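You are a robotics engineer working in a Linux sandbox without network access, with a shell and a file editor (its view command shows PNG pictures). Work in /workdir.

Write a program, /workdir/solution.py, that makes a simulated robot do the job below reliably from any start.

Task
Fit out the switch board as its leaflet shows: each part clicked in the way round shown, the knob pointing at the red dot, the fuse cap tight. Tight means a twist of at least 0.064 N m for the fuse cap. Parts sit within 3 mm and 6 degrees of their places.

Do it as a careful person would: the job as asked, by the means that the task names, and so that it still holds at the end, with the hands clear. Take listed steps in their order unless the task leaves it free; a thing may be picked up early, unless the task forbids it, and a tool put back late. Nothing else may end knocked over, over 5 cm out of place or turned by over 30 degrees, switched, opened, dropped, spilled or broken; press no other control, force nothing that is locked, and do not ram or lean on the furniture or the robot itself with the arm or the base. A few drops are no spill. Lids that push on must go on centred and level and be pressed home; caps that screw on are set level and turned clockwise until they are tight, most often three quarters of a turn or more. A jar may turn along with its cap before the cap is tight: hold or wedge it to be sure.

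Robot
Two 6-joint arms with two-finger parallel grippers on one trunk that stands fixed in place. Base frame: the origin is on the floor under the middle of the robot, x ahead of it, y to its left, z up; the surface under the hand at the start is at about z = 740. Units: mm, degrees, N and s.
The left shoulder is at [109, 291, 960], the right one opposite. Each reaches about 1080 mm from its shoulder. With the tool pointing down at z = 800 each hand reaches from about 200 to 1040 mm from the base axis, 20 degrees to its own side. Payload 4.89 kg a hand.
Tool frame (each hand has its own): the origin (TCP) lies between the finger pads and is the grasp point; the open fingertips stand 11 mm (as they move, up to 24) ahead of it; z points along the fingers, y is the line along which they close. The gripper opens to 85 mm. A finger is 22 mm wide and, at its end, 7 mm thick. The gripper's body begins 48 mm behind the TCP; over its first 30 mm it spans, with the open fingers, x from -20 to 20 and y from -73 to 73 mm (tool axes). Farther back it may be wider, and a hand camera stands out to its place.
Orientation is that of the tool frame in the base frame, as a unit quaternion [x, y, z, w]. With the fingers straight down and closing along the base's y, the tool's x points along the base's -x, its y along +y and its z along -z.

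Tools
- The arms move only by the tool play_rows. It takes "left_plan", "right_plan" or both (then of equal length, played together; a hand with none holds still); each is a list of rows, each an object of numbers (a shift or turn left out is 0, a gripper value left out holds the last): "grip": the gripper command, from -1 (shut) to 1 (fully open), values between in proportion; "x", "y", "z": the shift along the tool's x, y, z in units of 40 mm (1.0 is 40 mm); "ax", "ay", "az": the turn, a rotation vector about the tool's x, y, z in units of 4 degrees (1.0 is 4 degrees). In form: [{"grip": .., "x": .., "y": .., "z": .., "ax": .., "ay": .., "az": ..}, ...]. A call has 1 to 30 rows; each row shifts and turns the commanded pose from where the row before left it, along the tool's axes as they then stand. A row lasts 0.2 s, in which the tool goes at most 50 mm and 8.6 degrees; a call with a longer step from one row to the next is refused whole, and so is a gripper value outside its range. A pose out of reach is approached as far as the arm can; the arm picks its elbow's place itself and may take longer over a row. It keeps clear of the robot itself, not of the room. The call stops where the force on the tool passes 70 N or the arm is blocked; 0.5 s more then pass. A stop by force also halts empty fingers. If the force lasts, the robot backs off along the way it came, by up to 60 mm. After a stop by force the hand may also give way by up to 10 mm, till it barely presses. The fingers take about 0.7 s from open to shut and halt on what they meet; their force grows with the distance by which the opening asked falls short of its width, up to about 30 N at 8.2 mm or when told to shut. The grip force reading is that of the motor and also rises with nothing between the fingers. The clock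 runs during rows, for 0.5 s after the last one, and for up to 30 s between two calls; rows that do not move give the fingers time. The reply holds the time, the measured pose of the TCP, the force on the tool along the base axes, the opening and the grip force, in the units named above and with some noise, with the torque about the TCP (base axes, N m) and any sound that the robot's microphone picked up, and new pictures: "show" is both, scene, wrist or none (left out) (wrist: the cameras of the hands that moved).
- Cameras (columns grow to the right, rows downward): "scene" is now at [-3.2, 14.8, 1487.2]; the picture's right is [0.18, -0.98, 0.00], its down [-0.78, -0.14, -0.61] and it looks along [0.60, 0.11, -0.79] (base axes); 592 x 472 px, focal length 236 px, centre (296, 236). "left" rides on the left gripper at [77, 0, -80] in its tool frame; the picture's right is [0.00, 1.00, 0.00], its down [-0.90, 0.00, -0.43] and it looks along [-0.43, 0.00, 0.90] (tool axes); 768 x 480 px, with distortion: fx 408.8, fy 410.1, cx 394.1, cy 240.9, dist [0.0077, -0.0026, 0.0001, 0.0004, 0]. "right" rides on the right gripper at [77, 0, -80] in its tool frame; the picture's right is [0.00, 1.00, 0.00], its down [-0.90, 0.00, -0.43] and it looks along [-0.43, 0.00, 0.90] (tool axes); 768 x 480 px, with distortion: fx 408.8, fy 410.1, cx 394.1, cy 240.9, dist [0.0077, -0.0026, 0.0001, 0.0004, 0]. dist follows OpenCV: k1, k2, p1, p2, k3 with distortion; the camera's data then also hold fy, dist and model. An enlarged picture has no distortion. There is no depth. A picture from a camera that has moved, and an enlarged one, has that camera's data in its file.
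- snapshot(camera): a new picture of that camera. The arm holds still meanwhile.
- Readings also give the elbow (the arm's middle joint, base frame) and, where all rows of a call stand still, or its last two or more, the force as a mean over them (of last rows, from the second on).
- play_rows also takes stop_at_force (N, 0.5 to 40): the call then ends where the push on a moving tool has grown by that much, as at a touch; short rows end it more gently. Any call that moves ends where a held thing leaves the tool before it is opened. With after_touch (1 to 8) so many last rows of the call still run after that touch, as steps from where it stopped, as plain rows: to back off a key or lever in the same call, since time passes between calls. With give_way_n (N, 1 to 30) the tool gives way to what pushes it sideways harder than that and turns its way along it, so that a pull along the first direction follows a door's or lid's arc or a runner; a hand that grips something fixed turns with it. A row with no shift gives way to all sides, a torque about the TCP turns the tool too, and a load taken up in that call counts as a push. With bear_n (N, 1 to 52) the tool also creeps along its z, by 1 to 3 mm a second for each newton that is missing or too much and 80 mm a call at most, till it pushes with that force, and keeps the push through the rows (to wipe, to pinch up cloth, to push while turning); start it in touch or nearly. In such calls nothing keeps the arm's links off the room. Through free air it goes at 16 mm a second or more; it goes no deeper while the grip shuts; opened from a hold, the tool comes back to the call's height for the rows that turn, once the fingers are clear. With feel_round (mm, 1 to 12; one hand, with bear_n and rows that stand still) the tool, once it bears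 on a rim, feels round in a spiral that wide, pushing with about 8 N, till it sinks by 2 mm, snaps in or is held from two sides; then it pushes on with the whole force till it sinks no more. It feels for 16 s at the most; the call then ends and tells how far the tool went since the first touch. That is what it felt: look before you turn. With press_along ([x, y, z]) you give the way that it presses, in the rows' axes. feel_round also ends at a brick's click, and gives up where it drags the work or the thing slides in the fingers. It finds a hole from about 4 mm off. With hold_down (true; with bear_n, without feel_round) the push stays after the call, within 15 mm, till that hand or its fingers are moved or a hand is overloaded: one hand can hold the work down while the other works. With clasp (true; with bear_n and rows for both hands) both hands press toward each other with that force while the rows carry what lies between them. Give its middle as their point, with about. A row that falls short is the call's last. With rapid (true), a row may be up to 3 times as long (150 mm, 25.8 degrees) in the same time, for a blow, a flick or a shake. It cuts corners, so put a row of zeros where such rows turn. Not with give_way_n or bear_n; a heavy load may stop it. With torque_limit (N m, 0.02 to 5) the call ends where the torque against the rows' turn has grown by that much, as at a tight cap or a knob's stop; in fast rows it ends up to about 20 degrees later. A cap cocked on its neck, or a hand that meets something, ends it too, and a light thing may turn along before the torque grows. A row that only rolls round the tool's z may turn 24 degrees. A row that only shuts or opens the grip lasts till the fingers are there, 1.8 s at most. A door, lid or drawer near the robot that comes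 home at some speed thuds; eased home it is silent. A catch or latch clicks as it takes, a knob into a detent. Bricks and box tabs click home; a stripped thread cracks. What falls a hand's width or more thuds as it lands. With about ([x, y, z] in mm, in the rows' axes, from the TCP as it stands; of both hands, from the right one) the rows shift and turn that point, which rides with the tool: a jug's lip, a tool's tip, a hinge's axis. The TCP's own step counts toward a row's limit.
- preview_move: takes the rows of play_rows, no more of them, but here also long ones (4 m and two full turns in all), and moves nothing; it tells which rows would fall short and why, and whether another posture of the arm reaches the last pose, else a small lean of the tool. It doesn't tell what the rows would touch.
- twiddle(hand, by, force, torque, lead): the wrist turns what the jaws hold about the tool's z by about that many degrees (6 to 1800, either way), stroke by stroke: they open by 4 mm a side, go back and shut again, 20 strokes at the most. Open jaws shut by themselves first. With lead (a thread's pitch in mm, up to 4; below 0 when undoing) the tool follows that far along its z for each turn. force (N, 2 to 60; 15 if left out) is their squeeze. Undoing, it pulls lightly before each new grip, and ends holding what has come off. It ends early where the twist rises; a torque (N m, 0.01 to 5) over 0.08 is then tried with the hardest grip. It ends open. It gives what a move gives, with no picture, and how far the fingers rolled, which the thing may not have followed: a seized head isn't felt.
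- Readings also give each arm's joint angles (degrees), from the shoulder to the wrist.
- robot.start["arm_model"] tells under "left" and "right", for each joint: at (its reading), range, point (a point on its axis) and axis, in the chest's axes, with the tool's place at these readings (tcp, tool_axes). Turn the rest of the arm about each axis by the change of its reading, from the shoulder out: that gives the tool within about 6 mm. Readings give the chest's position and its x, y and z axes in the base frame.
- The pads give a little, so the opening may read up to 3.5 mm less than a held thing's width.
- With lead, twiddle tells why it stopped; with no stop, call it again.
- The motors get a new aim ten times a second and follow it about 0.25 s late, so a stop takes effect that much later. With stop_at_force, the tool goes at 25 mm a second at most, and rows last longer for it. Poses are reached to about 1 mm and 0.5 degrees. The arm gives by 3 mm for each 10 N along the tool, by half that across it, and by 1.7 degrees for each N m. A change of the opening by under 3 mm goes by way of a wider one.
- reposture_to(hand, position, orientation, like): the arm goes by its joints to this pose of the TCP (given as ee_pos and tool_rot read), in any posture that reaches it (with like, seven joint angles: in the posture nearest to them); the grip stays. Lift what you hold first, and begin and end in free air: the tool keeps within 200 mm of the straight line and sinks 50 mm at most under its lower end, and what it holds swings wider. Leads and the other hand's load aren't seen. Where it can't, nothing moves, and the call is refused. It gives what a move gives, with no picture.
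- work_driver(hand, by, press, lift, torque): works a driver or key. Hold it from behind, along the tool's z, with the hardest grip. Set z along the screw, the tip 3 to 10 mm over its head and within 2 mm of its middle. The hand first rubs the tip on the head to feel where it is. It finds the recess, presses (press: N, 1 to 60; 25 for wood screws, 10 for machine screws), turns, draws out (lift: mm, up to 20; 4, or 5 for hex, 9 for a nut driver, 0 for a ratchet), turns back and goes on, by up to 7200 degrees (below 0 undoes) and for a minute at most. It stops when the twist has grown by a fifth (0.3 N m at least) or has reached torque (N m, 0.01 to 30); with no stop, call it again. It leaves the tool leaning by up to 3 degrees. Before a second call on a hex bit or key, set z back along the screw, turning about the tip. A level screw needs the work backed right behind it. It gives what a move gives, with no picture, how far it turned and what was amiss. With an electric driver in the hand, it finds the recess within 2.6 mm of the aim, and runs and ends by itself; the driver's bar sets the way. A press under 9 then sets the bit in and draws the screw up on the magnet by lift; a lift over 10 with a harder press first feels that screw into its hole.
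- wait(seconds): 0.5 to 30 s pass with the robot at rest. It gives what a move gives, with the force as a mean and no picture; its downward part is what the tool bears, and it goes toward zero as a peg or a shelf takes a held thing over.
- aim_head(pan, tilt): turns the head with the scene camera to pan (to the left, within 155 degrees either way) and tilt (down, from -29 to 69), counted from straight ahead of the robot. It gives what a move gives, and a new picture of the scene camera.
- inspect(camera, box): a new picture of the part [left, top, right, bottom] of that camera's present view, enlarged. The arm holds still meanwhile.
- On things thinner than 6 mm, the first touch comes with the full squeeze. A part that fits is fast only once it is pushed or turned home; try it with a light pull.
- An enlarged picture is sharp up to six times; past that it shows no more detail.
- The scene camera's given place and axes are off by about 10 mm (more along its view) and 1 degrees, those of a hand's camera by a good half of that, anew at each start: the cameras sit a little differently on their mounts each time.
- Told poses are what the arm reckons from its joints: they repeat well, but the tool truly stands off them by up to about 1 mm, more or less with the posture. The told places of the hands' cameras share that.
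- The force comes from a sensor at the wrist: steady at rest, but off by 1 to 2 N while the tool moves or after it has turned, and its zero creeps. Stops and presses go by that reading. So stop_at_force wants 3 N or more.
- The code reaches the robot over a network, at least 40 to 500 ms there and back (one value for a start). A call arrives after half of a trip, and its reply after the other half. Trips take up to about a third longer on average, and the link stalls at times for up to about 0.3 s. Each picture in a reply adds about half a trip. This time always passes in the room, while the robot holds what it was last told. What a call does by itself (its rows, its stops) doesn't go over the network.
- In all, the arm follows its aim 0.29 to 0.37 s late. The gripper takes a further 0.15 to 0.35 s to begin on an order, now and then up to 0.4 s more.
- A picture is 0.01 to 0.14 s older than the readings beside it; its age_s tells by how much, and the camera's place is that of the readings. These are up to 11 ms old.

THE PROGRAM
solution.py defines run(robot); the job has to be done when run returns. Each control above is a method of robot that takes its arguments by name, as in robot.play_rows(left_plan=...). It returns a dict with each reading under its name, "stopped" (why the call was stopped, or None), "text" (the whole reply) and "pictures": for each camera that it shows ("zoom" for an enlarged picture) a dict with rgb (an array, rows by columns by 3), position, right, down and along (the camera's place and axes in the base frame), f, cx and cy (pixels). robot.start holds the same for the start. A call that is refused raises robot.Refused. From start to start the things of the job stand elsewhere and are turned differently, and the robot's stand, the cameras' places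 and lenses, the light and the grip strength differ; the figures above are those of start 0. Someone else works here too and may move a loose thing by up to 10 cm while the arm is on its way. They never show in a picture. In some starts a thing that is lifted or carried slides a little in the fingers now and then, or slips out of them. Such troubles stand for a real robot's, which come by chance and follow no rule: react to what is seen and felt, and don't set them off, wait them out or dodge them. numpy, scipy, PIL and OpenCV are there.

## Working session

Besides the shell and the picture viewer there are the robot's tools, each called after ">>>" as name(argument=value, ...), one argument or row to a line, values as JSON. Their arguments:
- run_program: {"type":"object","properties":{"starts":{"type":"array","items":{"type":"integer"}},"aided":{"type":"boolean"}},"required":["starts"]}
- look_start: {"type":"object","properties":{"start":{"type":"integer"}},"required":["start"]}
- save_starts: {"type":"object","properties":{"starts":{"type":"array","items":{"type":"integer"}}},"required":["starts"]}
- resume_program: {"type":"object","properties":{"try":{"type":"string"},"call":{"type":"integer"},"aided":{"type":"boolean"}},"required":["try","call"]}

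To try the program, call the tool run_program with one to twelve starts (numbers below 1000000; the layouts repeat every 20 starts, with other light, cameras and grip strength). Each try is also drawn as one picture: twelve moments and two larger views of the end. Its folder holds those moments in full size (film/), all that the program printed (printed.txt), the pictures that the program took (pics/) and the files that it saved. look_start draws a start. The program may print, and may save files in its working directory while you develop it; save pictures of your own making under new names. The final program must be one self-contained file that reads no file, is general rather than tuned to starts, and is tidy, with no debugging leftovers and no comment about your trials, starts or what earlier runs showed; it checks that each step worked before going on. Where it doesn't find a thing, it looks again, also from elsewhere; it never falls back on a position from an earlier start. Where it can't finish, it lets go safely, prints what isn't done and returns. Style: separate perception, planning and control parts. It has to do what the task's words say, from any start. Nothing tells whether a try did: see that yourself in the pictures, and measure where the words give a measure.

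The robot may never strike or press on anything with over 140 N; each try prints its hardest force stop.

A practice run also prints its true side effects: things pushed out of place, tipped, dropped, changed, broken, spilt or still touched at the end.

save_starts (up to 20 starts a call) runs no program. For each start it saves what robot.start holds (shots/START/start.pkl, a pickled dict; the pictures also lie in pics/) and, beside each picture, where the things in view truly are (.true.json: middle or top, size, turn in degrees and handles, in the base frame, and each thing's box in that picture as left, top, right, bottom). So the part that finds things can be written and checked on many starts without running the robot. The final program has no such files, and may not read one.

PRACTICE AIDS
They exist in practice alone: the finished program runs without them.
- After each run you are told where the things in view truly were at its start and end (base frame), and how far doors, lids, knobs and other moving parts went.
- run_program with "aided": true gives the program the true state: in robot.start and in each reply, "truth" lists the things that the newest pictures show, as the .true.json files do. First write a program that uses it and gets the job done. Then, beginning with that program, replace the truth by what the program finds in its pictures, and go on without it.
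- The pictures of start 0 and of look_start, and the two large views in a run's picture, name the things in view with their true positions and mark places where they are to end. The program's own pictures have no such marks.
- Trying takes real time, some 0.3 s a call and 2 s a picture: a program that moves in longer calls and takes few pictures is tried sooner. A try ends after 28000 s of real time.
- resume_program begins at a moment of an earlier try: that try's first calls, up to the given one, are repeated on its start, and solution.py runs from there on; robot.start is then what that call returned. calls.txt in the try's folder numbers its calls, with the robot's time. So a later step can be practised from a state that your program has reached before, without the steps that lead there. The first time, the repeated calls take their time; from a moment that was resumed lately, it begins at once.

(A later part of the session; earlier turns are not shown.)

```bash
cd /workdir; cat dev/src/30_* | head -520
```

```text
# =============================================================================
# Perception
# =============================================================================


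class Camera:
    """What is learnt of a hand and its camera."""

    def __init__(self):
        self.level = np.eye(4)      # from the poses that the arm tells to those over the table
        self.mount = np.eye(4)      # the camera's error on its mount
        self.balance = np.ones(3)   # against its colour cast


class View:
    """An undistorted picture of a hand camera."""

    def __init__(self, picture, camera, tool, opening):
        self.camera, self.told_tool, self.fingers = camera, tool, finger_solids(opening)
        self.told = shift(*picture["position"])
        axes = np.array([picture["right"], picture["down"], picture["along"]]).T
        self.told[:3, :3] = Rotation.from_matrix(axes).as_matrix()
        self.focal = picture["f"]
        self.centre = np.array([picture["cx"], picture["cy"]]) - 0.5
        self.image = cv2.GaussianBlur(np.asarray(picture["rgb"], np.float32), (0, 0), 0.7)
        self.size = np.array(self.image.shape[1::-1])
        grain = np.median(np.linalg.norm(self.image[::4, 2:] - self.image[::4, :-2], axis=2)) / 2
        self.faint = max(2.0, 2.5 * grain)      # the slope of an edge that is just made out
        self.covers = []                        # things that may hide others
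        self._edgels = None

    @property
    def pose(self):
        return self.camera.level @ self.told @ self.camera.mount

    @property
    def tool(self):
        return self.camera.level @ self.told_tool

    @property
    def eye(self):
        return self.pose[:3, 3]

    def project(self, points):
        pose = self.pose
        local = (points - pose[:3, 3]) @ pose[:3, :3]
        return self.centre + self.focal * local[..., :2] / np.maximum(local[..., 2:], 1.0)

    def on_level(self, pixels, height):
        """The points at a given height that lie behind some pixels."""
        rays = np.c_[(pixels - self.centre) / self.focal, np.ones(len(pixels))] @ self.pose[:3, :3].T
        return self.eye + rays * (height - self.eye[2]) / np.minimum(rays[:, 2:], -1e-3)

    def scale(self, point):
        """Pixels to the mm at a point."""
        return self.focal / np.linalg.norm(point - self.eye)

    def sees(self, points, but=None):
        """Which points are in the picture and not hidden, other than by the shape `but`."""
        pixels = self.project(points)
        seen = ((pixels > 3) & (pixels < self.size - 4)).all(1)
        index, back = np.flatnonzero(seen), inverse(self.tool)
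        local, eye = carry(back, points[index]), carry(back, self.eye)
        hidden = [solid.hides(local, eye) for solid in self.fingers]
        hidden += [thing.hides(points[index], self.eye) for thing in self.covers
                   if thing.kind.shape is not but]
        seen[index] = ~np.any(hidden, axis=0)
        return seen

    def colours(self, points):
        return sample(self.image, self.project(points)) * self.camera.balance

    @property
    def edgels(self):
        """The picture's edge pixels: places, tangents and strengths from 0 to 1."""
        if self._edgels is None:
            dx, dy = (cv2.Sobel(self.image, cv2.CV_32F, *order) for order in ((1, 0), (0, 1)))
            v, u = np.nonzero(cv2.Canny(np.int16(4 * dx), np.int16(4 * dy), 14 * self.faint,
                                        28 * self.faint, L2gradient=True))
            dx, dy = dx[v, u] / 8, dy[v, u] / 8
            angle = 0.5 * np.arctan2(2 * (dx * dy).sum(1), (dx * dx - dy * dy).sum(1))
            slope = np.sqrt((dx * dx + dy * dy).sum(1))
            self._edgels = (np.c_[u, v].astype(float), np.c_[-np.sin(angle), np.cos(angle)],
                            slope / (slope + self.faint))
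        return self._edgels


def sample(image, pixels):
    """The image's values at pixels of any array shape."""
    flat = np.float32(pixels).reshape(-1, 2)
    padded = np.zeros((len(flat) // 512 + 1, 512, 2), np.float32)
    padded.reshape(-1, 2)[:len(flat)] = flat
    values = cv2.remap(image, padded, None, cv2.INTER_LINEAR).reshape(-1, image.shape[2])
    return values[:len(flat)].reshape(*pixels.shape[:-1], image.shape[2])


def doubled(tangents):
    """Directions with their angles doubled, so that opposite ones are equal."""
    x, y = np.moveaxis(unit(tangents), -1, 0)
    return np.stack([x * x - y * y, 2 * x * y], axis=-1)


def splat(cells, tangents, weights, size):
    """A two-channel image of oriented strokes."""
    index = np.round(cells).astype(int)
    inside = ((index >= 0) & (index < size)).all(1)
    flat = index[inside, 1] * size[0] + index[inside, 0]
    values = (doubled(tangents) * weights[:, None])[inside]
    channels = [np.bincount(flat, values[:, c], size[0] * size[1]) for c in (0, 1)]
    return np.float32(np.stack(channels, -1)).reshape(size[1], size[0], 2)


def ridges(strokes, width):
    """Strokes blurred to ridges whose crests are 1 at the most."""
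    blurred = cv2.GaussianBlur(strokes, (0, 0), width) * np.float32(width * np.sqrt(2 * np.pi))
    return blurred / np.maximum(cv2.magnitude(blurred[..., 0], blurred[..., 1]), 1)[..., None]


def visible_outline(shape, pose, view):
    """Points, tangents and lengths of the edges that a view should show of a shape."""
    index = shape.outline(carry(inverse(pose), view.eye))
    index = index[view.sees(carry(pose, shape.points[index]), but=shape)]
    return carry(pose, shape.points[index]), shape.tangents[index] @ pose[:3, :3].T, shape.lengths[index]


def match_edges(view, points, tangents, reach):
    """The picture's edges within `reach` mm of the points: pixels, normals and strengths."""
    pixels = view.project(points)
    along = unit(view.project(points + 0.1 * tangents) - pixels)
    normals = along[:, ::-1] * [-1, 1]
    half = max(1.5, reach * view.scale(points.mean(0)))
    offsets = np.arange(-np.ceil(half) - 1, np.ceil(half) + 1.1, 0.5)
    lines = pixels[:, None] + offsets[:, None] * normals[:, None]
    profile = sum(sample(view.image, lines + side * along[:, None]) for side in (-1.2, 0, 1.2)) / 3
    slope = np.linalg.norm(profile[:, 2:] - profile[:, :-2], axis=2)
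    before, here, after = slope[:, :-2], slope[:, 1:-1], slope[:, 2:]
    strength = np.where((here >= before) & (here > after), here ** 2 / (here ** 2 + view.faint ** 2), 0)
    merit = strength * here ** 0.3 * np.exp(-0.8 * (offsets[2:-2] / half) ** 2)
    peaks = (np.arange(len(points)), merit.argmax(1))
    bend = np.minimum(before - 2 * here + after, -1e-6)
    found = offsets[2:-2][peaks[1]] + 0.25 * np.clip(((before - after) / bend)[peaks], -1, 1)
    return pixels + found[:, None] * normals, normals, strength[peaks]


def fit(shape, pose, views, freedom, reaches, axes=None):
    """Draws a shape's pose onto the edges in the views.

    `freedom` tells how far it may be off along and about the three axes of
    `axes`, by default those of the base through the shape's middle.
    """
    axes = shift(*carry(pose, shape.middle)) if axes is None else axes
    local, step = inverse(axes) @ pose, np.zeros(6)
    stiffness = np.diag(1 / np.square(freedom))
    for reach in reaches:
        rows, gaps, weights, blurs = [], [], [], []
        for view in views:
            points, tangents, lengths = visible_outline(shape, pose, view)
            if len(points) < 8:
                continue
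            pixels, normals, strengths = match_edges(view, points, tangents, reach)
            across = unit(np.cross(tangents, points - view.eye))
            base = view.project(points)
            gain = ((view.project(points + across) - base) * normals).sum(1)
            gaps.append(((pixels - base) * normals).sum(1) / np.where(np.abs(gain) < 0.05, 1, gain))
            across = across @ axes[:3, :3]
            levers = carry(inverse(axes), points) - step[:3]
            rows.append(np.c_[across, np.radians(np.cross(levers, across))])
            blur = max(0.12, 0.4 / view.scale(points.mean(0)))
            weights.append(strengths * lengths / 10 / blur ** 2)
            blurs.append(np.full(len(points), max(blur, reach / 4)))
        if not rows:
            break
        rows, gaps, weights, blurs = map(np.concatenate, (rows, gaps, weights, blurs))
        change = np.zeros(6)
        for slack in (3, 1.5, 1, 1):
            weighted = rows.T * weights / (1 + ((gaps - rows @ change) / (slack * blurs)) ** 2)
            change = np.linalg.solve(weighted @ rows + stiffness, weighted @ gaps - stiffness @ step)
        step += change
        pose = axes @ motion(step) @ local
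    return pose


def scan(shape, pose, views, steps, tolerance, axes=None):
    """The pose, of those that lie `steps` off the given one, that has most edges under it."""
    axes = shift(*carry(pose, shape.middle)) if axes is None else axes
    moves = np.tile(np.eye(4), (len(steps), 1, 1))
    moves[:, :3, :3] = Rotation.from_rotvec(steps[:, 3:], degrees=True).as_matrix()
    moves[:, :3, 3] = steps[:, :3]
    moves = axes @ moves @ inverse(axes)
    merit = -1e-6 * np.abs(steps).sum(1)
    for view in views:
        points, tangents, lengths = visible_outline(shape, pose, view)
        if len(points) < 8:
            continue
        every = slice(None, None, len(points) // 100 + 1)
        edges = ridges(splat(*view.edgels, view.size), max(1.0, tolerance * view.scale(points.mean(0))))
        for batch in np.array_split(np.arange(len(steps)), len(steps) // 2000 + 1):
            turns = moves[batch, :3, :3].transpose(0, 2, 1)
            moved = points[every] @ turns + moves[batch, None, :3, 3]
            pixels = view.project(moved)
            directions = doubled(view.project(moved + tangents[every] @ turns) - pixels)
            merit[batch] += (sample(edges, pixels) * directions).sum(2) @ lengths[every] * every.step
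    return moves[merit.argmax()] @ pose


def lattice(**spans):
    """All steps (x, y, z, rx, ry, rz) within the spans, each given as (limit, stride)."""
    ranges = [spans.get(name, (0, 1)) for name in ("x", "y", "z", "rx", "ry", "rz")]
    grids = [np.arange(-(limit // stride), limit // stride + 1) * stride for limit, stride in ranges]
    return np.stack(np.meshgrid(*grids), -1).reshape(-1, 6).astype(float)


def support(shape, pose, views, slack=0.5):
    """The share of a shape's expected edges that the views bear out."""
    found, expected = 0.0, 10.0
    for view in views:
        points, tangents, lengths = visible_outline(shape, pose, view)
        if len(points) >= 8:
            pixels, _, strengths = match_edges(view, points, tangents, slack)
            gaps = np.linalg.norm(pixels - view.project(points), axis=1)
            width = max(1.0, slack * view.scale(points.mean(0)))
            found += (lengths * strengths / (1 + (gaps / width) ** 4)).sum()
            expected += lengths.sum()
    return found / expected


def clutter(shape, pose, views):
    """The length of the clear edges seen on a shape where it has none, for each mm of its own."""
    stray, own = 0.0, 10.0
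    for view in views:
        spots = view.project(carry(pose, shape.spots[visible_spots(shape, pose, view)]))
        if len(spots) < 8:
            continue
        sight = carry(inverse(pose), view.eye) - shape.points
        facing = np.maximum((sight * shape.left).sum(1), (sight * shape.right).sum(1)) > 0
        points, steps = shape.points[facing], shape.tangents[facing] * shape.lengths[facing, None] / 3
        edges = view.project(carry(pose, np.vstack([points - steps, points, points + steps])))
        pixels, _, strengths = view.edgels
        pixels = pixels[(strengths > 0.75) & ((pixels > edges.min(0)) & (pixels < edges.max(0))).all(1)]
        scale = view.scale(carry(pose, shape.middle))
        to_edge, to_spot = (cKDTree(known).query(pixels)[0] / scale for known in (edges, spots))
        stray += ((to_edge > max(1, 2 / scale)) & (to_spot < 2.2)).sum() / scale
        own += visible_outline(shape, pose, view)[2].sum()
    return stray / own


def tint(colours):
    """Lightness and two chroma values, scaled so that 1 is a clear difference."""
    level = colours.mean(-1)
    return np.stack([np.log(level + 20) / 0.4,
                     (colours[..., 0] - colours[..., 1]) / (level + 40) / 0.25,
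                     (colours[..., 1] - colours[..., 2]) / (level + 40) / 0.3], -1)


def visible_spots(shape, pose, view):
    index = shape.surface(carry(inverse(pose), view.eye))
    return index[view.sees(carry(pose, shape.spots[index]), but=shape)]


def rarity(labels):
    """Weights, 1 in all, that let small patches count beside large ones."""
    _, group, counts = np.unique(labels, return_inverse=True, return_counts=True)
    weights = np.maximum(counts[group], 6) ** -0.6
    return weights / weights.sum()


def discord(shape, pose, views):
    """How badly the views' colours disagree with a shape, from 0 to 1, allowing for glare."""
    costs = []
    for view in views:
        index = visible_spots(shape, pose, view)
        if len(index) < 8:
            continue
        upward = np.clip(shape.spot_normals[index] @ pose[2, :3], 0, 1)
        colours = shape.spot_colours[index]
        weights = rarity(colours @ [1, 2, 4] + 0.5 * (upward > 0.7))
        glares = np.array([0, 0.12, 0.25, 0.4])
        lit = colours * (0.62 + 0.38 * upward[:, None])
        expected = lit + (255 - lit) * (glares[:, None] * (upward > 0.7))[..., None]
        gaps = tint(view.colours(carry(pose, shape.spots[index]))) - tint(expected)
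        gaps[..., 0] -= np.clip(np.median(gaps[..., 0], axis=1, keepdims=True), -1.3, 0.6)
        squares = (gaps ** 2).sum(-1)
        costs.append(((squares / (1 + squares)) @ weights + 0.1 * glares).min())
    return np.mean(costs) if costs else 1.0


PLAIN = 0.5     # the likeness of a top that has no pattern, or is not seen


def likeness(shape, pose, views):
    """How well the pattern on a shape's top correlates with the views."""
    values = []
    for view in views:
        index = visible_spots(shape, pose, view)
        index = index[shape.spot_normals[index, 2] > 0.9]
        colours = shape.spot_colours[index]
        if len(index) >= 8 and np.ptp(colours, axis=0).any():
            weights = rarity(colours @ [1, 2, 4])
            expected, seen = (tints - weights @ tints for tints in (
                tint(0.8 * colours + 30), tint(view.colours(carry(pose, shape.spots[index])))))
            values.append(weights @ (expected * seen).sum(1) / np.sqrt(
                weights @ (expected ** 2).sum(1) * (weights @ (seen ** 2).sum(1) + 0.03)))
    return np.mean(values) if values else PLAIN


def best(things):
    return max(filter(None, things), key=lambda thing: thing.score, default=None)


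def judged(kind, pose, views, slack=0.5):
    """A thing with its score: near 1 where the views show just that, near 0 where they do not."""
    shape = kind.shape
    score = support(shape, pose, views, slack) - 0.8 * discord(shape, pose, views)
    score += 0.6 * (likeness(shape, pose, views) - PLAIN)
    return Thing(kind, pose, score - (0.7 * clutter(shape, pose, views) if kind in FAMILY else 0))


def best_views(views, point, count=3, but=None):
    """The views that show the surroundings of a point best."""
    probes = point + np.array([[0, 0, 0], [15, 0, 0], [-15, 0, 0], [0, 15, 0], [0, -15, 0]])
    merits = [view.sees(probes, but).mean() ** 3 * view.scale(point) * unit(view.eye - point)[2]
              for view in views]
    return [views[i] for i in np.argsort(merits)[::-1][:count] if merits[i] > 0.15 * max(merits)]


class Plan:
    """A part of the table as several views show it from above, level by level."""

    def __init__(self, views, low, high, cell):
        self.views, self.low, self.cell = views, np.array(low[:2], float), cell
        self.size = ((np.array(high[:2]) - self.low) / cell).astype(int) + 1
        self._levels = {}

    def points(self, height, stride=1):
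        v, u = np.mgrid[:self.size[1]:stride, :self.size[0]:stride]
        return np.dstack([self.low + np.dstack([u, v]) * self.cell, np.full(u.shape, float(height))])

    def coverage(self, view, height):
        points = self.points(height, 4)
        seen = np.float32(view.sees(points.reshape(-1, 3))).reshape(points.shape[:2])
        return cv2.resize(seen, tuple(self.size))

    def edges(self, height):
        """The views' mean edges on a level; those that truly lie there coincide."""
        height = 3 * round(height / 3)
        if height not in self._levels:
            total, count = 0.0, 0.0
            for view in self.views:
                pixels, tangents, strengths = view.edgels
                start = view.on_level(pixels, height)[:, :2]
                strokes = (view.on_level(pixels + tangents, height)[:, :2] - start) / self.cell
                drawn = splat((start - self.low) / self.cell, strokes,
                              strengths * np.linalg.norm(strokes, axis=1), self.size)
                seen = self.coverage(view, height)[..., None]
                total, count = total + ridges(drawn, 0.8) * seen, count + seen
            self._levels[height] = np.float32(total / np.maximum(count, 1))
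        return self._levels[height]

    def places(self, shape, rest, floor, period, least):
        """Where the top of a shape, lying as `rest`, may be: (merit, pose), best first."""
        index = shape.outline(carry(inverse(rest), [0, 0, 2000]))
        points, tangents = carry(rest, shape.points[index]), shape.tangents[index] @ rest[:3, :3].T
        top = np.abs(points[:, 2] - np.percentile(points[:, 2], 60, method="nearest")) < 7
        points, tangents, lengths = points[top], tangents[top], shape.lengths[index][top]
        half = int(np.linalg.norm(points[:, :2], axis=1).max() / self.cell) + 1
        edges = self.edges(floor + np.median(points[:, 2]))
        padded = np.pad(edges, ((half, half), (half, half), (0, 0)))
        merit, yaws = np.zeros(self.size[::-1], np.float32), np.zeros(self.size[::-1])
        for yaw in np.linspace(0, period, int(np.radians(period) * half / 2) + 1, endpoint=False):
            turn = frame(yaw=yaw)
            pattern = splat(carry(turn, points)[:, :2] / self.cell + half, carry(turn, tangents)[:, :2],
                            lengths / lengths.sum(), (2 * half + 1,) * 2)
            response = cv2.matchTemplate(padded, pattern, cv2.TM_CCORR)
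            yaws[response > merit] = yaw
            merit = np.maximum(merit, response)
        spread = points[:, :2] / np.ptp(points[:, :2], axis=0)
        sides = np.round(bearing(spread.T) / 90).astype(int) % 4

        def all_round(pose):
            found = sample(edges, (carry(pose, points)[:, :2] - self.low) / self.cell)
            agreement = (found * doubled(tangents @ pose[:2, :3].T)).sum(1)
            shares = np.bincount(sides, agreement, 4) / np.maximum(np.bincount(sides, minlength=4), 1)
            return (shares.mean() + shares.min()) / 2

        peaks = np.argwhere((merit == ndimage.maximum_filter(merit, 5)) & (merit > least))
        peaks = sorted(map(tuple, peaks), key=lambda peak: -merit[peak])[:800]
        poses = [frame((*(self.low + np.array([u, v]) * self.cell), floor), yaws[v, u]) for v, u in peaks]
        places = sorted(((all_round(pose), pose @ rest) for pose in poses), key=lambda place: -place[0])
        return [place for place in places if place[0] > least]


FLAT = (20, 20, 0.02, 0.01, 0.01, 20)       # freedoms of a thing that lies flat on a known floor
PROPPED = (20, 20, 6, 5, 5, 20)             # and of one that may lie askew
LIKELY, PLAUSIBLE, SURE = 0.3, 0.42, 0.55   # scores of things
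LOW_FLOOR = TABLE + TRAY_FLOOR / 2          # stands for the table and the trays alike
BOARD_FLOORS = tuple(TABLE + height for height in (20, PANEL_HEIGHT, PANEL_HEIGHT + 10))


def find_large(kind, plan, floor, freedom=FLAT, others=()):
    """The likeliest place, apart from others, of the board, the plate or a tray; or None."""
    shape, found = kind.shape, []
    places = [pose for _, pose in plan.places(shape, resting(shape), floor, 180, 0.05)
              if all(np.linalg.norm(pose[:3, 3] - other.middle) > 150 for other in others)]
    for pose in places[:5]:
        views = best_views(plan.views, carry(pose, shape.middle), 4, but=shape) or plan.views
        for turn in (0,) if 180 in kind.turns else (0, 180):
            fitted = fit(shape, pose @ frame(yaw=turn), views, freedom, (9, 6, 4, 2.5, 1.5))
            found.append(judged(kind, fitted, views, 2))
    return best(found)


def find_leaflet(views):
    """The leaflet, which faces the robot from the back of the table."""
    shape, steps = LEAFLET.shape, lattice(x=(70, 7), y=(280, 7), rz=(8, 2))
    found = [scan(shape, frame((x, 0, TABLE), -90), views, steps, 5) for x in (870, 1000, 1130)]
    found = [fit(shape, pose, views, FLAT, (8, 5, 3)) for pose in found]
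    return best(Thing(LEAFLET, pose, support(shape, pose, views, 2)) for pose in found)


def track(thing, views, freedom=FLAT):
    """A large thing drawn onto the views from near its place, scored by its edges."""
    shape = thing.kind.shape
    pose = scan(shape, thing.pose, views[:1], lattice(x=(12, 1.5), y=(12, 1.5), rz=(3, 1.5)), 1.5)
    pose = fit(shape, pose, views, freedom, (2, 1, 0.6, 0.5))
    return Thing(thing.kind, pose, support(shape, pose, views), checked=True)


def resting(shape, pitch=0.0, roll=0.0):
    """The pose of a shape that lies, so turned, on the floor z = 0 over the origin."""
    pose = frame(pitch=pitch, roll=roll) @ shift(*-shape.middle)
    return shift(z=-carry(pose, shape.corners)[:, 2].min()) @ pose


def floor_under(point, fixtures):
    """The height of the topmost fixture at a place."""
    heights = TABLE + np.arange(80)
    column = np.c_[np.tile(point[:2], (len(heights), 1)), heights - 0.5]
    return max([TABLE, *(z for thing in fixtures for z in heights[thing.distance(column) < 0])])


@dataclass(eq=False)
class Family:
    """Small parts of one outline, and the ways they lie as (pitch, roll, period of yaw)."""
    outline: Shape
    kinds: tuple
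    turns: tuple
    ways: tuple


FAMILIES = [
    Family(module("", 2).shape, WIDE, (0, 90, 180, 270), ((0, 0, 90), (85, 0, 360), (180, 0, 90))),
    Family(BLANK.shape, NARROW, (0, 180), ((0, 0, 180), (86.4, 0, 360), (0, 83, 360), (180, 0, 180))),
    Family(CAP.shape, (CAP,), (0,), ((0, 0, 0), (90, 0, 360), (180, 0, 0))),
    Family(Shape(KNOB.shape.solids, KNOB.shape.marks[::2]), (KNOB,), tuple(range(0, 360, 10)),
           ((0, 0, 0), (180, 0, 0), (90, 0, 360))),
    Family(FUSE.shape, (FUSE,), (0,), ((90, 0, 180), (0, 0, 0))),
]
FAMILY = {kind: family for family in FAMILIES for kind in family.kinds}


def identify(family, pose, views, freedom=FLAT):
    """Which of a family lies about at a pose, and just how; None if there is no such outline."""
    pose = scan(family.outline, pose, views, lattice(x=(7, 1), y=(7, 1), rz=(4, 4)), 0.8)
    pose = fit(family.outline, pose, views, freedom, (1.5, 1))
    if support(family.outline, pose, views) < 0.35:
        return None
    options = [(kind, pose @ frame(yaw=turn)) for kind in family.kinds for turn in family.turns
               if turn == 0 or turn not in kind.turns]
    options.sort(key=lambda option: 0.3 * discord(option[0].shape, option[1], views)
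                 - likeness(option[0].shape, option[1], views))
    return best(judged(kind, fit(kind.shape, pose, views, freedom, (1.5, 0.8, 0.5)), views)
                for kind, pose in options[:3])


def alike(a, b):
    """Whether two things are of one kind and lie the same way round."""
    return a.kind is b.kind and any(apart(a.pose @ frame(yaw=turn), b.pose)[1] < 20 for turn in a.kind.turns)


def recognise(part, view):
    """A part as one close view shows it, checked if that bears out what was known; None if it is gone."""
    if part.kind is PLATE:
        seen = track(part, [view], PROPPED)
        return seen if seen.score > SURE else None
    seen = identify(FAMILY[part.kind], part.pose, [view])
    if not seen or seen.score < LIKELY:
        return None
    if part.checked and not alike(seen, part):      # several close views outweigh one
        return Thing(part.kind, shift(*(seen.pose - part.pose)[:3, 3]) @ part.pose, part.score, True)
    seen.checked = part.checked or (alike(seen, part) and seen.score > PLAUSIBLE)
    return seen


def find_in_seat(step, board, views):
    """A step's part if it stands in its seat, however high; or None."""
    family, half = FAMILY.get(step.kind), step.mouth / 2
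    outline = family.outline if family else step.kind.shape
    pose = scan(outline, board.pose @ step.seat @ shift(z=half), views, lattice(z=(half + 1, 1)), 0.8)
    part = identify(family, pose, views, PROPPED) if family else track(Thing(step.kind, pose), views, PROPPED)
    off = part and np.linalg.norm((part.pose - pose)[:2, 3])
    return part if part and part.score > (PLAUSIBLE if family else SURE) and off < 3.5 else None


def find_in_hand(load, view):
    """A held thing, given and returned in the tool frame, as it may have slid between the pads."""
    shape, axes = load.kind.shape, view.tool @ shift(z=14)
    spin = 4 if load.kind is KNOB else 0.5
    pose = scan(shape, view.tool @ load.pose, [view], lattice(z=(12, 0.5)), 0.6)
    pose = fit(shape, pose, [view], (0.3, 0.3, 3, 0.5, 2, spin), (1.5, 0.8, 0.5), axes)
    return Thing(load.kind, inverse(view.tool) @ pose, support(shape, pose, [view]))


def overlap(a, b):
    return min(a.distance(b.middle), b.distance(a.middle)) < 3 or np.linalg.norm(a.middle - b.middle) < 14


def sunk_in(thing, fixtures):
    """Whether a thing would lie within a fixture, as no real one can."""
    points = carry(thing.pose, thing.kind.shape.spots)
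    return any(fixture.distance(points).min() < -3.5 for fixture in fixtures)
```

```bash
cd /workdir; cat dev/src/30_* | tail -n +521; cat dev/src/40_*
```

```text
def distinct(things):
    """The things, best first, without those that overlap a better one."""
    kept = []
    for thing in sorted(things, key=lambda thing: -thing.score):
        if not any(overlap(thing, other) for other in kept):
            kept.append(thing)
    return kept


def find_parts(plan, wanted, fixtures, floors, least):
    """Small parts on the table and the trays, and the first that is wanted on higher floors too.

    Ever rarer ways to lie are tried while any are missing.
    """
    found = []
    for rank, family, floor in itertools.product(range(4), FAMILIES, floors):
        missing = (sum(kind in family.kinds for kind in wanted)
                   - sum(thing.kind in family.kinds and thing.score > SURE for thing in found))
        if missing <= 0 or rank >= len(family.ways) or (floor > LOW_FLOOR and wanted[0] not in family.kinds):
            continue
        pitch, roll, period = family.ways[rank]
        rest = resting(family.outline, pitch, roll)
        places = plan.places(family.outline, rest, floor, period, 0.2)
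        tries = 4 + 2 * missing
        for _, pose in places:
            middle = carry(pose, family.outline.middle)
            rise = floor_under(middle, fixtures) - floor
            if abs(rise) > 5 or any(thing.score > SURE and thing.distance(middle) < 9 for thing in found):
                continue
            thing = identify(family, shift(z=rise) @ pose, best_views(plan.views, middle + 10 * UP))
            if thing and thing.score > least and not sunk_in(thing, fixtures):
                found = distinct([*found, thing])
            tries -= 1
            if not tries:
                break
    return found


def bare_places(plan):
    """The points of a coarse plan that have the table's hue all round."""
    points = plan.points(TABLE)
    flat = points.reshape(-1, 3)
    seen = np.array([view.sees(flat) for view in plan.views])
    hues = np.array([tint(view.colours(flat))[:, 1:] for view in plan.views])
    odd = np.linalg.norm(hues - np.median(hues[seen], axis=0), axis=2) > 0.45
    bare = (seen & ~odd).sum(0) > 2 * (seen & odd).sum(0)
    return points[ndimage.binary_erosion(bare.reshape(points.shape[:2]), np.ones((5, 5)))]


def find_panel(plan):
    """About where the bare panel stands, or None; it needs no calibrated camera."""
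    kind, shape, found = board_after(0), board_after(0).shape, []
    for (_, pose), turn in itertools.product(plan.places(shape, resting(shape), TABLE, 180, 0.05)[:4], (0, 180)):
        views = [max(plan.views, key=lambda view: view.sees(carry(pose, shape.points), but=shape).mean())]
        pose = scan(shape, pose @ frame(yaw=turn), views, lattice(x=(24, 3), y=(24, 3), rz=(4, 2)), 3)
        found.append(judged(kind, fit(shape, pose, views, (20, 20, 15, 2, 2, 20), (6, 4, 2.5, 1.5)), views, 2))
    panel = best(found)
    if panel and panel.score > SURE:
        return Thing(kind, frame((*panel.middle[:2], TABLE), bearing(panel.pose[:3, 0])))
    return None


def sight_panel(view, panel, span):
    """Points of the bare panel's top and their pixels, found within a span of its place; or None."""
    shape = panel.kind.shape
    if view.sees(carry(panel.pose, shape.points), but=shape).mean() < 0.5:
        return None
    steps = lattice(x=(span, 2), y=(span, 2), z=(span - 4, 5), rz=(span / 8, 1.5))
    pose = fit(shape, scan(shape, panel.pose, [view], steps, 2), [view], (9, 9, 9, 2, 2, 3), (3, 2, 1, 0.6, 0.6))
    points = visible_outline(shape, pose, view)[0]
    points = points[carry(inverse(pose), points)[:, 2] > PANEL_HEIGHT - 1][::4]
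    if len(points) < 30 or support(shape, pose, [view]) < 0.65:
        return None
    return view, carry(inverse(pose), points), view.project(points)


def solve_mount(camera, sightings, panel):
    """Sets a camera's mount so that its sightings agree; gives the panel and the misses in pixels."""
    def placed(x):
        return frame((*(panel.pose[:2, 3] + x[6:8]), TABLE), bearing(panel.pose[:3, 0]) + x[8])

    def misses(x):
        camera.mount = motion(x[:6])
        return [(view.project(carry(placed(x), points)) - pixels).ravel() / np.sqrt(len(points))
                for view, points, pixels in sightings]

    x = least_squares(lambda x: np.concatenate([*misses(x), x[:3] / 16, x[3:6] / 2]), np.zeros(9)).x
    return Thing(panel.kind, placed(x)), [np.linalg.norm(miss) for miss in misses(x)]


def calibrate(camera, views, panel, span):
    """Sets a camera's mount and colour balance from its views of the bare panel.

    Gives the panel, or None where the views do not agree.
    """
    sightings = list(filter(None, (sight_panel(view, panel, span) for view in views)))
    while len(sightings) >= 3:
        placed, misses = solve_mount(camera, sightings, panel)
        if max(misses) < 3:
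            bar = carry(placed.pose, [(along, 0, PANEL_HEIGHT) for along in range(-60, 61, 10)])
            grey = np.median(np.vstack([sample(view.image, view.project(bar[view.sees(bar + UP)]))
                                        for view, _, _ in sightings]), axis=0)
            camera.balance = grey.mean() / grey
            return best(judged(panel.kind, placed.pose @ frame(yaw=turn), views, 1) for turn in (0, 180))
        del sightings[np.argmax(misses)]
    camera.mount = np.eye(4)
    return None


class Scene:
    """What is believed to stand where."""

    def __init__(self):
        self.board = self.leaflet = None
        self.trays, self.parts, self.bare = [], [], []

    @property
    def area(self):
        """Two corners of the part of the table where things may lie."""
        x, y = self.leaflet.pose[:2, 3]
        return np.array([x - 660, y - 650]), np.array([x + 100, y + 650])

    @property
    def fixtures(self):
        plates = [part for part in self.parts if part.kind is PLATE]
        return [thing for thing in (self.board, self.leaflet, *self.trays, *plates) if thing]

    def obstacles(self, but=None, least=LIKELY):
        room = [Thing(TABLE_TOP, shift(z=TABLE))]
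        if self.leaflet:
            room += [self.leaflet, Thing(WALL, shift(*self.leaflet.pose[:3, 3]))]
        parts = [part for part in self.parts if part is not but and (part.score > least or part.kind is PLATE)]
        return [thing for thing in (*room, self.board, *self.trays, *parts) if thing]

    def parts_near(self, point, distance):
        """The small parts within a distance of a place, nearest first."""
        def way(part):
            return np.linalg.norm(part.middle[:2] - point[:2])

        return sorted((part for part in self.parts if part.kind is not PLATE and way(part) < distance), key=way)

    def find_board(self, views, kind):
        """Follows the board if it has not moved far, or else looks for it all over the table."""
        for view in views:
            view.covers = []
        near = self.board and best_views(views, self.board.middle)
        board = track(self.board, near) if near else None
        if not board or board.score < 0.45:
            board = find_large(kind, Plan(views, *self.area, 4), TABLE)
        if board and board.score > LIKELY:
            self.board = board

    def find_plate(self, views, floors=(TABLE + 16,)):
        for view in views:
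            view.covers = [self.leaflet]
        plan = Plan(views, *self.area, 3)
        plates = [find_large(PLATE, plan, floor, PROPPED, [self.board] if floor < TABLE + PANEL_HEIGHT else [])
                  for floor in floors]
        plates = [plate for plate in plates if plate and plate.score > LIKELY]
        if plates:
            self.parts = [part for part in self.parts if part.kind is not PLATE] + [best(plates)]

    def find_trays(self, views):
        for view in views:
            view.covers = [thing for thing in self.fixtures if thing not in self.trays]
        plan, plates = Plan(views, *self.area, 3), [part for part in self.parts if part.kind is PLATE]
        first = find_large(MODULE_TRAY, plan, TABLE, others=[self.board, *plates])
        second = first and find_large(PLATE_TRAY, plan, TABLE, others=[self.board, first])
        self.trays = [tray for tray in (first, second) if tray and tray.score > LIKELY]
        self.bare = bare_places(Plan(views, *self.area, 20))

    def find_parts(self, views, wanted, low, high, floors=(LOW_FLOOR,), least=LIKELY):
        """Replaces the small parts between two corners by those that the views show; gives these."""
        low, high = np.maximum(low, self.area[0]), np.minimum(high, self.area[1])
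        for view in views:
            view.covers = self.fixtures
        sought = [kind for kind in wanted if kind is not FUSE or kind is wanted[0]]
        found = find_parts(Plan(views, low - 30, high + 30, 1.5), sought, self.fixtures, floors, least)
        if FUSE in wanted and not any(thing.kind is FUSE for thing in found):
            found += [Thing(FUSE, tray.pose @ FUSE_STAND, SURE) for tray in self.trays if tray.kind is PLATE_TRAY]

        def within(thing):
            return thing.kind is not PLATE and (low <= thing.middle[:2]).all() and (thing.middle[:2] <= high).all()

        found = list(filter(within, found))
        self.parts = found + [part for part in self.parts if not within(part) and (
            part.kind is PLATE or not any(overlap(part, thing) for thing in found))]
        return found
# =============================================================================
# Planning
# =============================================================================

LEFT, RIGHT = 1, -1
DOWN = frame(pitch=180)
EYE = np.array([77.0, 0.0, -80.0])          # the hand camera, in the tool frame
GAZE = unit(np.array([-0.55, 0.0, 0.835]))  # the middle of what it sees past the fingers
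TRAVEL_HEIGHT = TABLE + 102                 # clear of everything but the leaflet
HOVER = 45.0                                # how far back from a grasp the hand takes its last look
RELEASE = 7.0                               # how much the fingers open to let go


def hand_pose(position, yaw=0.0, pitch=0.0):
    return frame(position, yaw, pitch) @ DOWN


def looking_at(point, yaw=0.0, pitch=0.0, distance=0.0):
    """The tool's pose that has a point in the middle of the view."""
    return hand_pose(point, yaw, pitch) @ shift(*(-EYE - distance * GAZE))


def rest_pose(side):
    return hand_pose((380, side * 640, TABLE + 260), side * 30)


def survey_poses(side, turn):
    """Poses from which a hand sees its half of the table; they differ from turn to turn."""
    across, yaw = ((0, 0), (60, 25), (-60, -25))[turn % 3]
    return [looking_at((x, side * 280 + y + across, TABLE + 410), yaw, pitch)
            for x, y, pitch in ((610, 160, 17), (760, 110, 0), (720, 0, 17), (500, -20, 17), (390, 90, 17))]


class Posture:
    """How an arm stands, elbow up, when it holds its tool at a pose."""

    def __init__(self, side, tool):
        shoulder, wrist = np.array([60, side * 420, 960]), carry(tool, (0, 0, -242))
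        span = np.linalg.norm((wrist - shoulder)[:2])
        self.heading = bearing(wrist - shoulder) + side * np.degrees(np.arcsin(min(1, 133.9 / span)))
        ahead = np.array([np.cos(np.radians(self.heading)), np.sin(np.radians(self.heading)), 0])
        across = np.cross(UP, ahead)
        link = unit(np.cross(tool[:3, 2], across))
        inner = wrist - 100 * link
        self.roll = bearing([-link @ tool[:3, 0], -link @ tool[:3, 1]])
        self.joints = np.array([wrist, inner, inner + side * 65 * across, inner + side * 130 * across])
        # How far it is from being stretched out, folded up, at the trunk or at the other arm.
        self.spare = min(817 - np.linalg.norm(inner + side * 133.9 * across - shoulder),
                         (inner - shoulder) @ ahead - 140, self.joints[:, 0].min() - 180,
                         10 * (side * self.heading + 58))
        self.cramped = tool[2, 2] > -0.6 and 55 < self.roll < 135     # the camera at the forearm

    @property
    def easy(self):
        return self.spare > 10 and abs(self.roll) < 168 and not self.cramped


@functools.lru_cache(maxsize=None)
def hand_hull(opening):
    """Balls (x, y, z, radius) that cover the fingers, the gripper and its camera."""
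    balls = [(80, y, -100, 25) for y in (-10, 10)] + [(-42, 0, z, 25) for z in (-98, -115)]
    balls += [(0, 0, z, 45) for z in (-115, -150, -185)] + [(0, y, -72, 27) for y in range(-50, 51, 25)]
    for solid, spacing in zip(finger_solids(opening), itertools.cycle((3.5, 4, 9, 12))):
        back, front = solid.rings
        ring = np.vstack([front, *(along_edge(a, b, spacing) for a, b in zip(front, np.roll(front, 1, 0)))])
        for z in np.arange(front[0, 2], back[0, 2], -1.5 * spacing):
            balls += [(x, y, z, 0) for x, y, _ in ring]
    return np.array(balls, float)


def swept_balls(side, tool, opening, load=None):
    """The centres and radii of balls round the wrist, the hand and what it holds."""
    balls = hand_hull(round(opening))
    if load:
        balls = np.vstack([balls, np.pad(carry(load.pose, load.kind.shape.points[::8]), ((0, 0), (0, 1)))])
    joints = Posture(side, tool).joints
    return np.vstack([carry(tool, balls[:, :3]), joints]), np.r_[balls[:, 3], np.full(len(joints), 65)]


def clearance(centres, radii, things, enough=20.0):
    """The least gap between some balls and the things, as far as it is under `enough`."""
    least = enough
    for thing in things:
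        near = np.linalg.norm(centres - thing.middle, axis=1) < thing.kind.shape.radius + radii + least
        if near.any():
            least = min(least, (thing.distance(centres[near]) - radii[near]).min())
    return least


def raised(side, tool, opening, load=None, extra=0.0):
    """A pose lifted until the hand and its load are at the height of travel."""
    centres, radii = swept_balls(side, tool, opening, load)
    return shift(z=max(0, TRAVEL_HEIGHT + extra - (centres[:, 2] - radii).min())) @ tool


def straight_way(side, start, goal, stride):
    """Poses, a row apart, on a straight line; the tool rolls the way that its joint allows."""
    ends = []
    for pose in (start, goal):
        lean = unit(np.cross(-UP, pose[:3, 2])) * angle_between(-UP, pose[:3, 2])
        posture = Posture(side, pose)
        about = posture.heading + posture.roll
        yaw = bearing(-(motion(np.r_[0, 0, 0, -lean]) @ pose)[:3, 0])
        ends.append(np.r_[pose[:3, 3], lean, about + wrap(yaw - about)])
    change = ends[1] - ends[0]
    count = int(max(np.linalg.norm(change[:3]) / stride, (np.linalg.norm(change[3:6]) + abs(change[6])) / 8)) + 1
    return [motion(x[:6]) @ frame(yaw=x[6]) @ DOWN for x in np.linspace(*ends, count + 1)[1:]]


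def plan_route(side, start, goal, opening, load, obstacles):
    """Poses that lead up, across and down to a goal, round the leaflet; None if there is no way."""
    for extra, back in sorted(itertools.product((0, 50, 120, 200), (0, 120, 240)), key=sum):
        stops = [raised(side, pose, opening, load, extra) for pose in (start, goal)]
        if back:
            limit = max(stop[0, 3] for stop in stops) - back
            stops[1:1] = [shift(x=min(0, limit - stop[0, 3])) @ stop for stop in stops]
        across = [pose for a, b in zip(stops, stops[1:]) for pose in straight_way(side, a, b, 45)]
        gaps = [clearance(*swept_balls(side, pose, opening, load), obstacles) for pose in (stops[0], *across)]
        if min(gaps) >= min(12, gaps[0], gaps[-1]) - 1 and all(Posture(side, pose).spare > -5 for pose in across):
            up, down = (straight_way(side, a, b, 35) if apart(a, b)[0] > 0 else []
                        for a, b in ((start, stops[0]), (stops[-1], goal)))
            return up + across + down
    return None


def viewpoints(side, point, distance, obstacles):
    """Up to three poses, well apart, from which a hand sees a point."""
    poses = []
    heading = Posture(side, hand_pose(point)).heading / 2
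    for yaw, pitch in ((-70, 20), (0, -12), (70, 20)):
        options = [looking_at(point, heading + yaw * share, pitch - lean, distance)
                   for lean in (0, 12, 24) for share in (1, 0.6)]
        poses += [pose for pose in options if Posture(side, pose).easy
                  and clearance(*swept_balls(side, pose, 85), obstacles, 30) >= 30][:1]
    return poses


@functools.lru_cache(maxsize=None)
def grasps(kind):
    """The sides from which a thing can be held: their grips, and the tool's poses in its frame."""
    ways = [(grip, hand_pose(grip.point, yaw, pitch) @ shift(z=-fingertip_reach(grip.width)))
            for grip in kind.grips for yaw in grip.yaws for pitch in range(-180, 180, 15)]
    return [grip for grip, _ in ways], np.array([hold for _, hold in ways])


def grip_offsets(grip):
    """The (cost, shift of the tool, room between the fingers) of a grip's variants, best first."""
    return sorted(((0.35 * (grip.depths[0] - depth + abs(aside)) + price, shift(aside, 0, depth), room)
                   for depth in grip.depths for aside in (0, 4, -4, 8, -8)
                   for room, price in ((12, 0), (6, 0.7))), key=lambda offset: offset[0])


def leaning_cost(ups):
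    """The cost of a tool's lean, from where "up" lies in its own axes."""
    tilt = np.degrees(np.arccos(np.clip(-ups[..., 2], -1, 1)))
    return np.where(tilt < 65, tilt / 15 + (tilt / 30) ** 2 + 8 * np.abs(ups[..., 1]), np.inf)


def rolling_cost(a, b):
    return abs(a.roll - b.roll) / 250 + max(0, abs(b.roll) - 130) / 60


def approachable(side, tool, obstacles):
    """Whether the arm and the gripper's body, if not the fingers, get to about a pose."""
    hover = tool @ shift(z=-HOVER)
    if not all(Posture(side, pose).easy for pose in (tool, hover, shift(z=50) @ hover)):
        return False
    centres, radii = swept_balls(side, tool, 0)
    return clearance(centres[radii > 0], radii[radii > 0], obstacles, 1) > -5


def crowding_cost(side, tool, openings, obstacles):
    """The cost of working at a pose with the fingers between two openings; infinite if it can't be."""
    balls = [swept_balls(side, tool, openings[0]), swept_balls(side, tool, openings[1]),
             swept_balls(side, tool @ shift(z=-HOVER), openings[1])]
    centres, radii = map(np.concatenate, zip(*balls))
    if clearance(centres, radii, obstacles, 1) < 0.6:
        return np.inf
    return 0.8 * (4 - clearance(centres + 2.5 * UP, radii, obstacles, 4))


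@dataclass
class Transfer:
    """How a hand takes a thing, and where it will stand when the thing is at its goal."""
    thing: Thing
    side: int
    width: float
    opening: float
    hold: np.ndarray        # the tool's pose in the frame of the thing, once the fingers are shut
    pick: np.ndarray
    place: np.ndarray


def plan_placing(side, tool, hold, width, goals, obstacles, bound=np.inf):
    """The cost and the tool's pose for the easiest of some goals of a held thing."""
    places = goals @ hold
    costs = leaning_cost(places[:, 2, :3]) + np.linalg.norm(places[:, :3, 0] - tool[:3, 0], axis=1) / 50
    distances = np.linalg.norm(places[:, :3, 3] - tool[:3, 3], axis=1)
    costs += (distances - distances.min()) / 500
    easiest, start = (np.inf, None), Posture(side, tool)
    for i in np.argsort(costs)[:min(150, (costs < bound).sum())]:
        cost = costs[i] + rolling_cost(start, Posture(side, places[i]))
        if cost < bound - 0.2 and approachable(side, places[i], obstacles):
            cost += crowding_cost(side, places[i], (width, width + RELEASE), obstacles)
            if cost < bound:
                easiest, bound = (cost, places[i]), cost
    return easiest


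def plan_transfer(thing, goals, hands, obstacles, bound=25.0):
    """The easiest way for a hand, of {side: pose}, to bring a thing to one of the goals; or None.

    Where it must, the hand comes aslant, and the thing squares itself as the fingers shut.
    """
    grips, holds = grasps(thing.kind)
    placing = leaning_cost(np.unique(goals[:, 2, :3].round(2), axis=0) @ holds[:, :3, :3]).min(1)
    ways = {side: np.linalg.norm(pose[:3, 3] - thing.middle) / 500 - side * thing.middle[1] / 400
            for side, pose in hands.items()}
    options = []
    for slant, side in itertools.product((0, 12, -12), hands):
        picks = thing.pose @ holds @ motion((0, 0, 0, slant, 0, 0), (0, 0, 22))
        costs = (leaning_cost(picks[:, 2, :3]) + [grip.cost for grip in grips] + abs(slant) / 4
                 + ways[side] - min(ways.values()))
        start = Posture(side, hands[side])
        options += [(costs[i] + rolling_cost(start, Posture(side, picks[i])), side, i, picks[i])
                    for i in np.flatnonzero(costs + placing < bound)]
    easiest, effort = None, 2500
    for base, side, i, pick in sorted(options, key=lambda option: option[0] + placing[option[2]]):
        if base + placing[i] > bound - 0.2 or effort < 0:
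            break
        width = grips[i].width
        for price, offset, room in grip_offsets(grips[i]) if approachable(side, pick, obstacles) else ():
            if base + price + placing[i] > bound - 0.2:
                break
            cost = base + price + crowding_cost(side, pick @ offset, (width, width + room), obstacles)
            effort -= 10 if easiest else 1
            if cost + placing[i] < bound:
                effort -= 10
                rest, place = plan_placing(side, pick, holds[i] @ offset, width, goals, obstacles, bound - cost)
                if place is not None:
                    bound = cost + rest
                    easiest = Transfer(thing, side, width, width + room, holds[i] @ offset, pick @ offset, place)
    return easiest


def seats(step, board, height):
    """The poses, all alike, of a step's part at a height above its seat."""
    return np.array([board.pose @ step.seat @ frame((0, 0, height), turn) for turn in step.kind.turns])


def resting_places(kind, scene, pitch=0.0):
    """Poses in which a thing may be put down on roomy places of the bare table."""
    spots, things = [], [thing for thing in scene.obstacles() if thing.kind is not TABLE_TOP]
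    points = np.array([point for point in scene.bare if point[0] > scene.area[0][0] + 70
                       and any(Posture(side, hand_pose(point + 100 * UP)).spare > 60 for side in (LEFT, RIGHT))])
    room = np.min([thing.distance(points + 8 * UP) for thing in things], axis=0)
    merit = np.minimum(room - kind.shape.radius, 60) - np.abs(points[:, 1]) / 10
    for i in np.argsort(-merit):
        if room[i] > kind.shape.radius + 10 and all(np.linalg.norm(points[i] - spot) > 50 for spot in spots):
            spots.append(points[i])
    spins = kind.grips[0].yaws if pitch else (0,)
    rest = resting(kind.shape, pitch)
    return np.array([frame(spot, yaw) @ rest @ frame(yaw=spin)
                     for spot in spots[:10] for yaw in range(0, 360, 30) for spin in spins])
```

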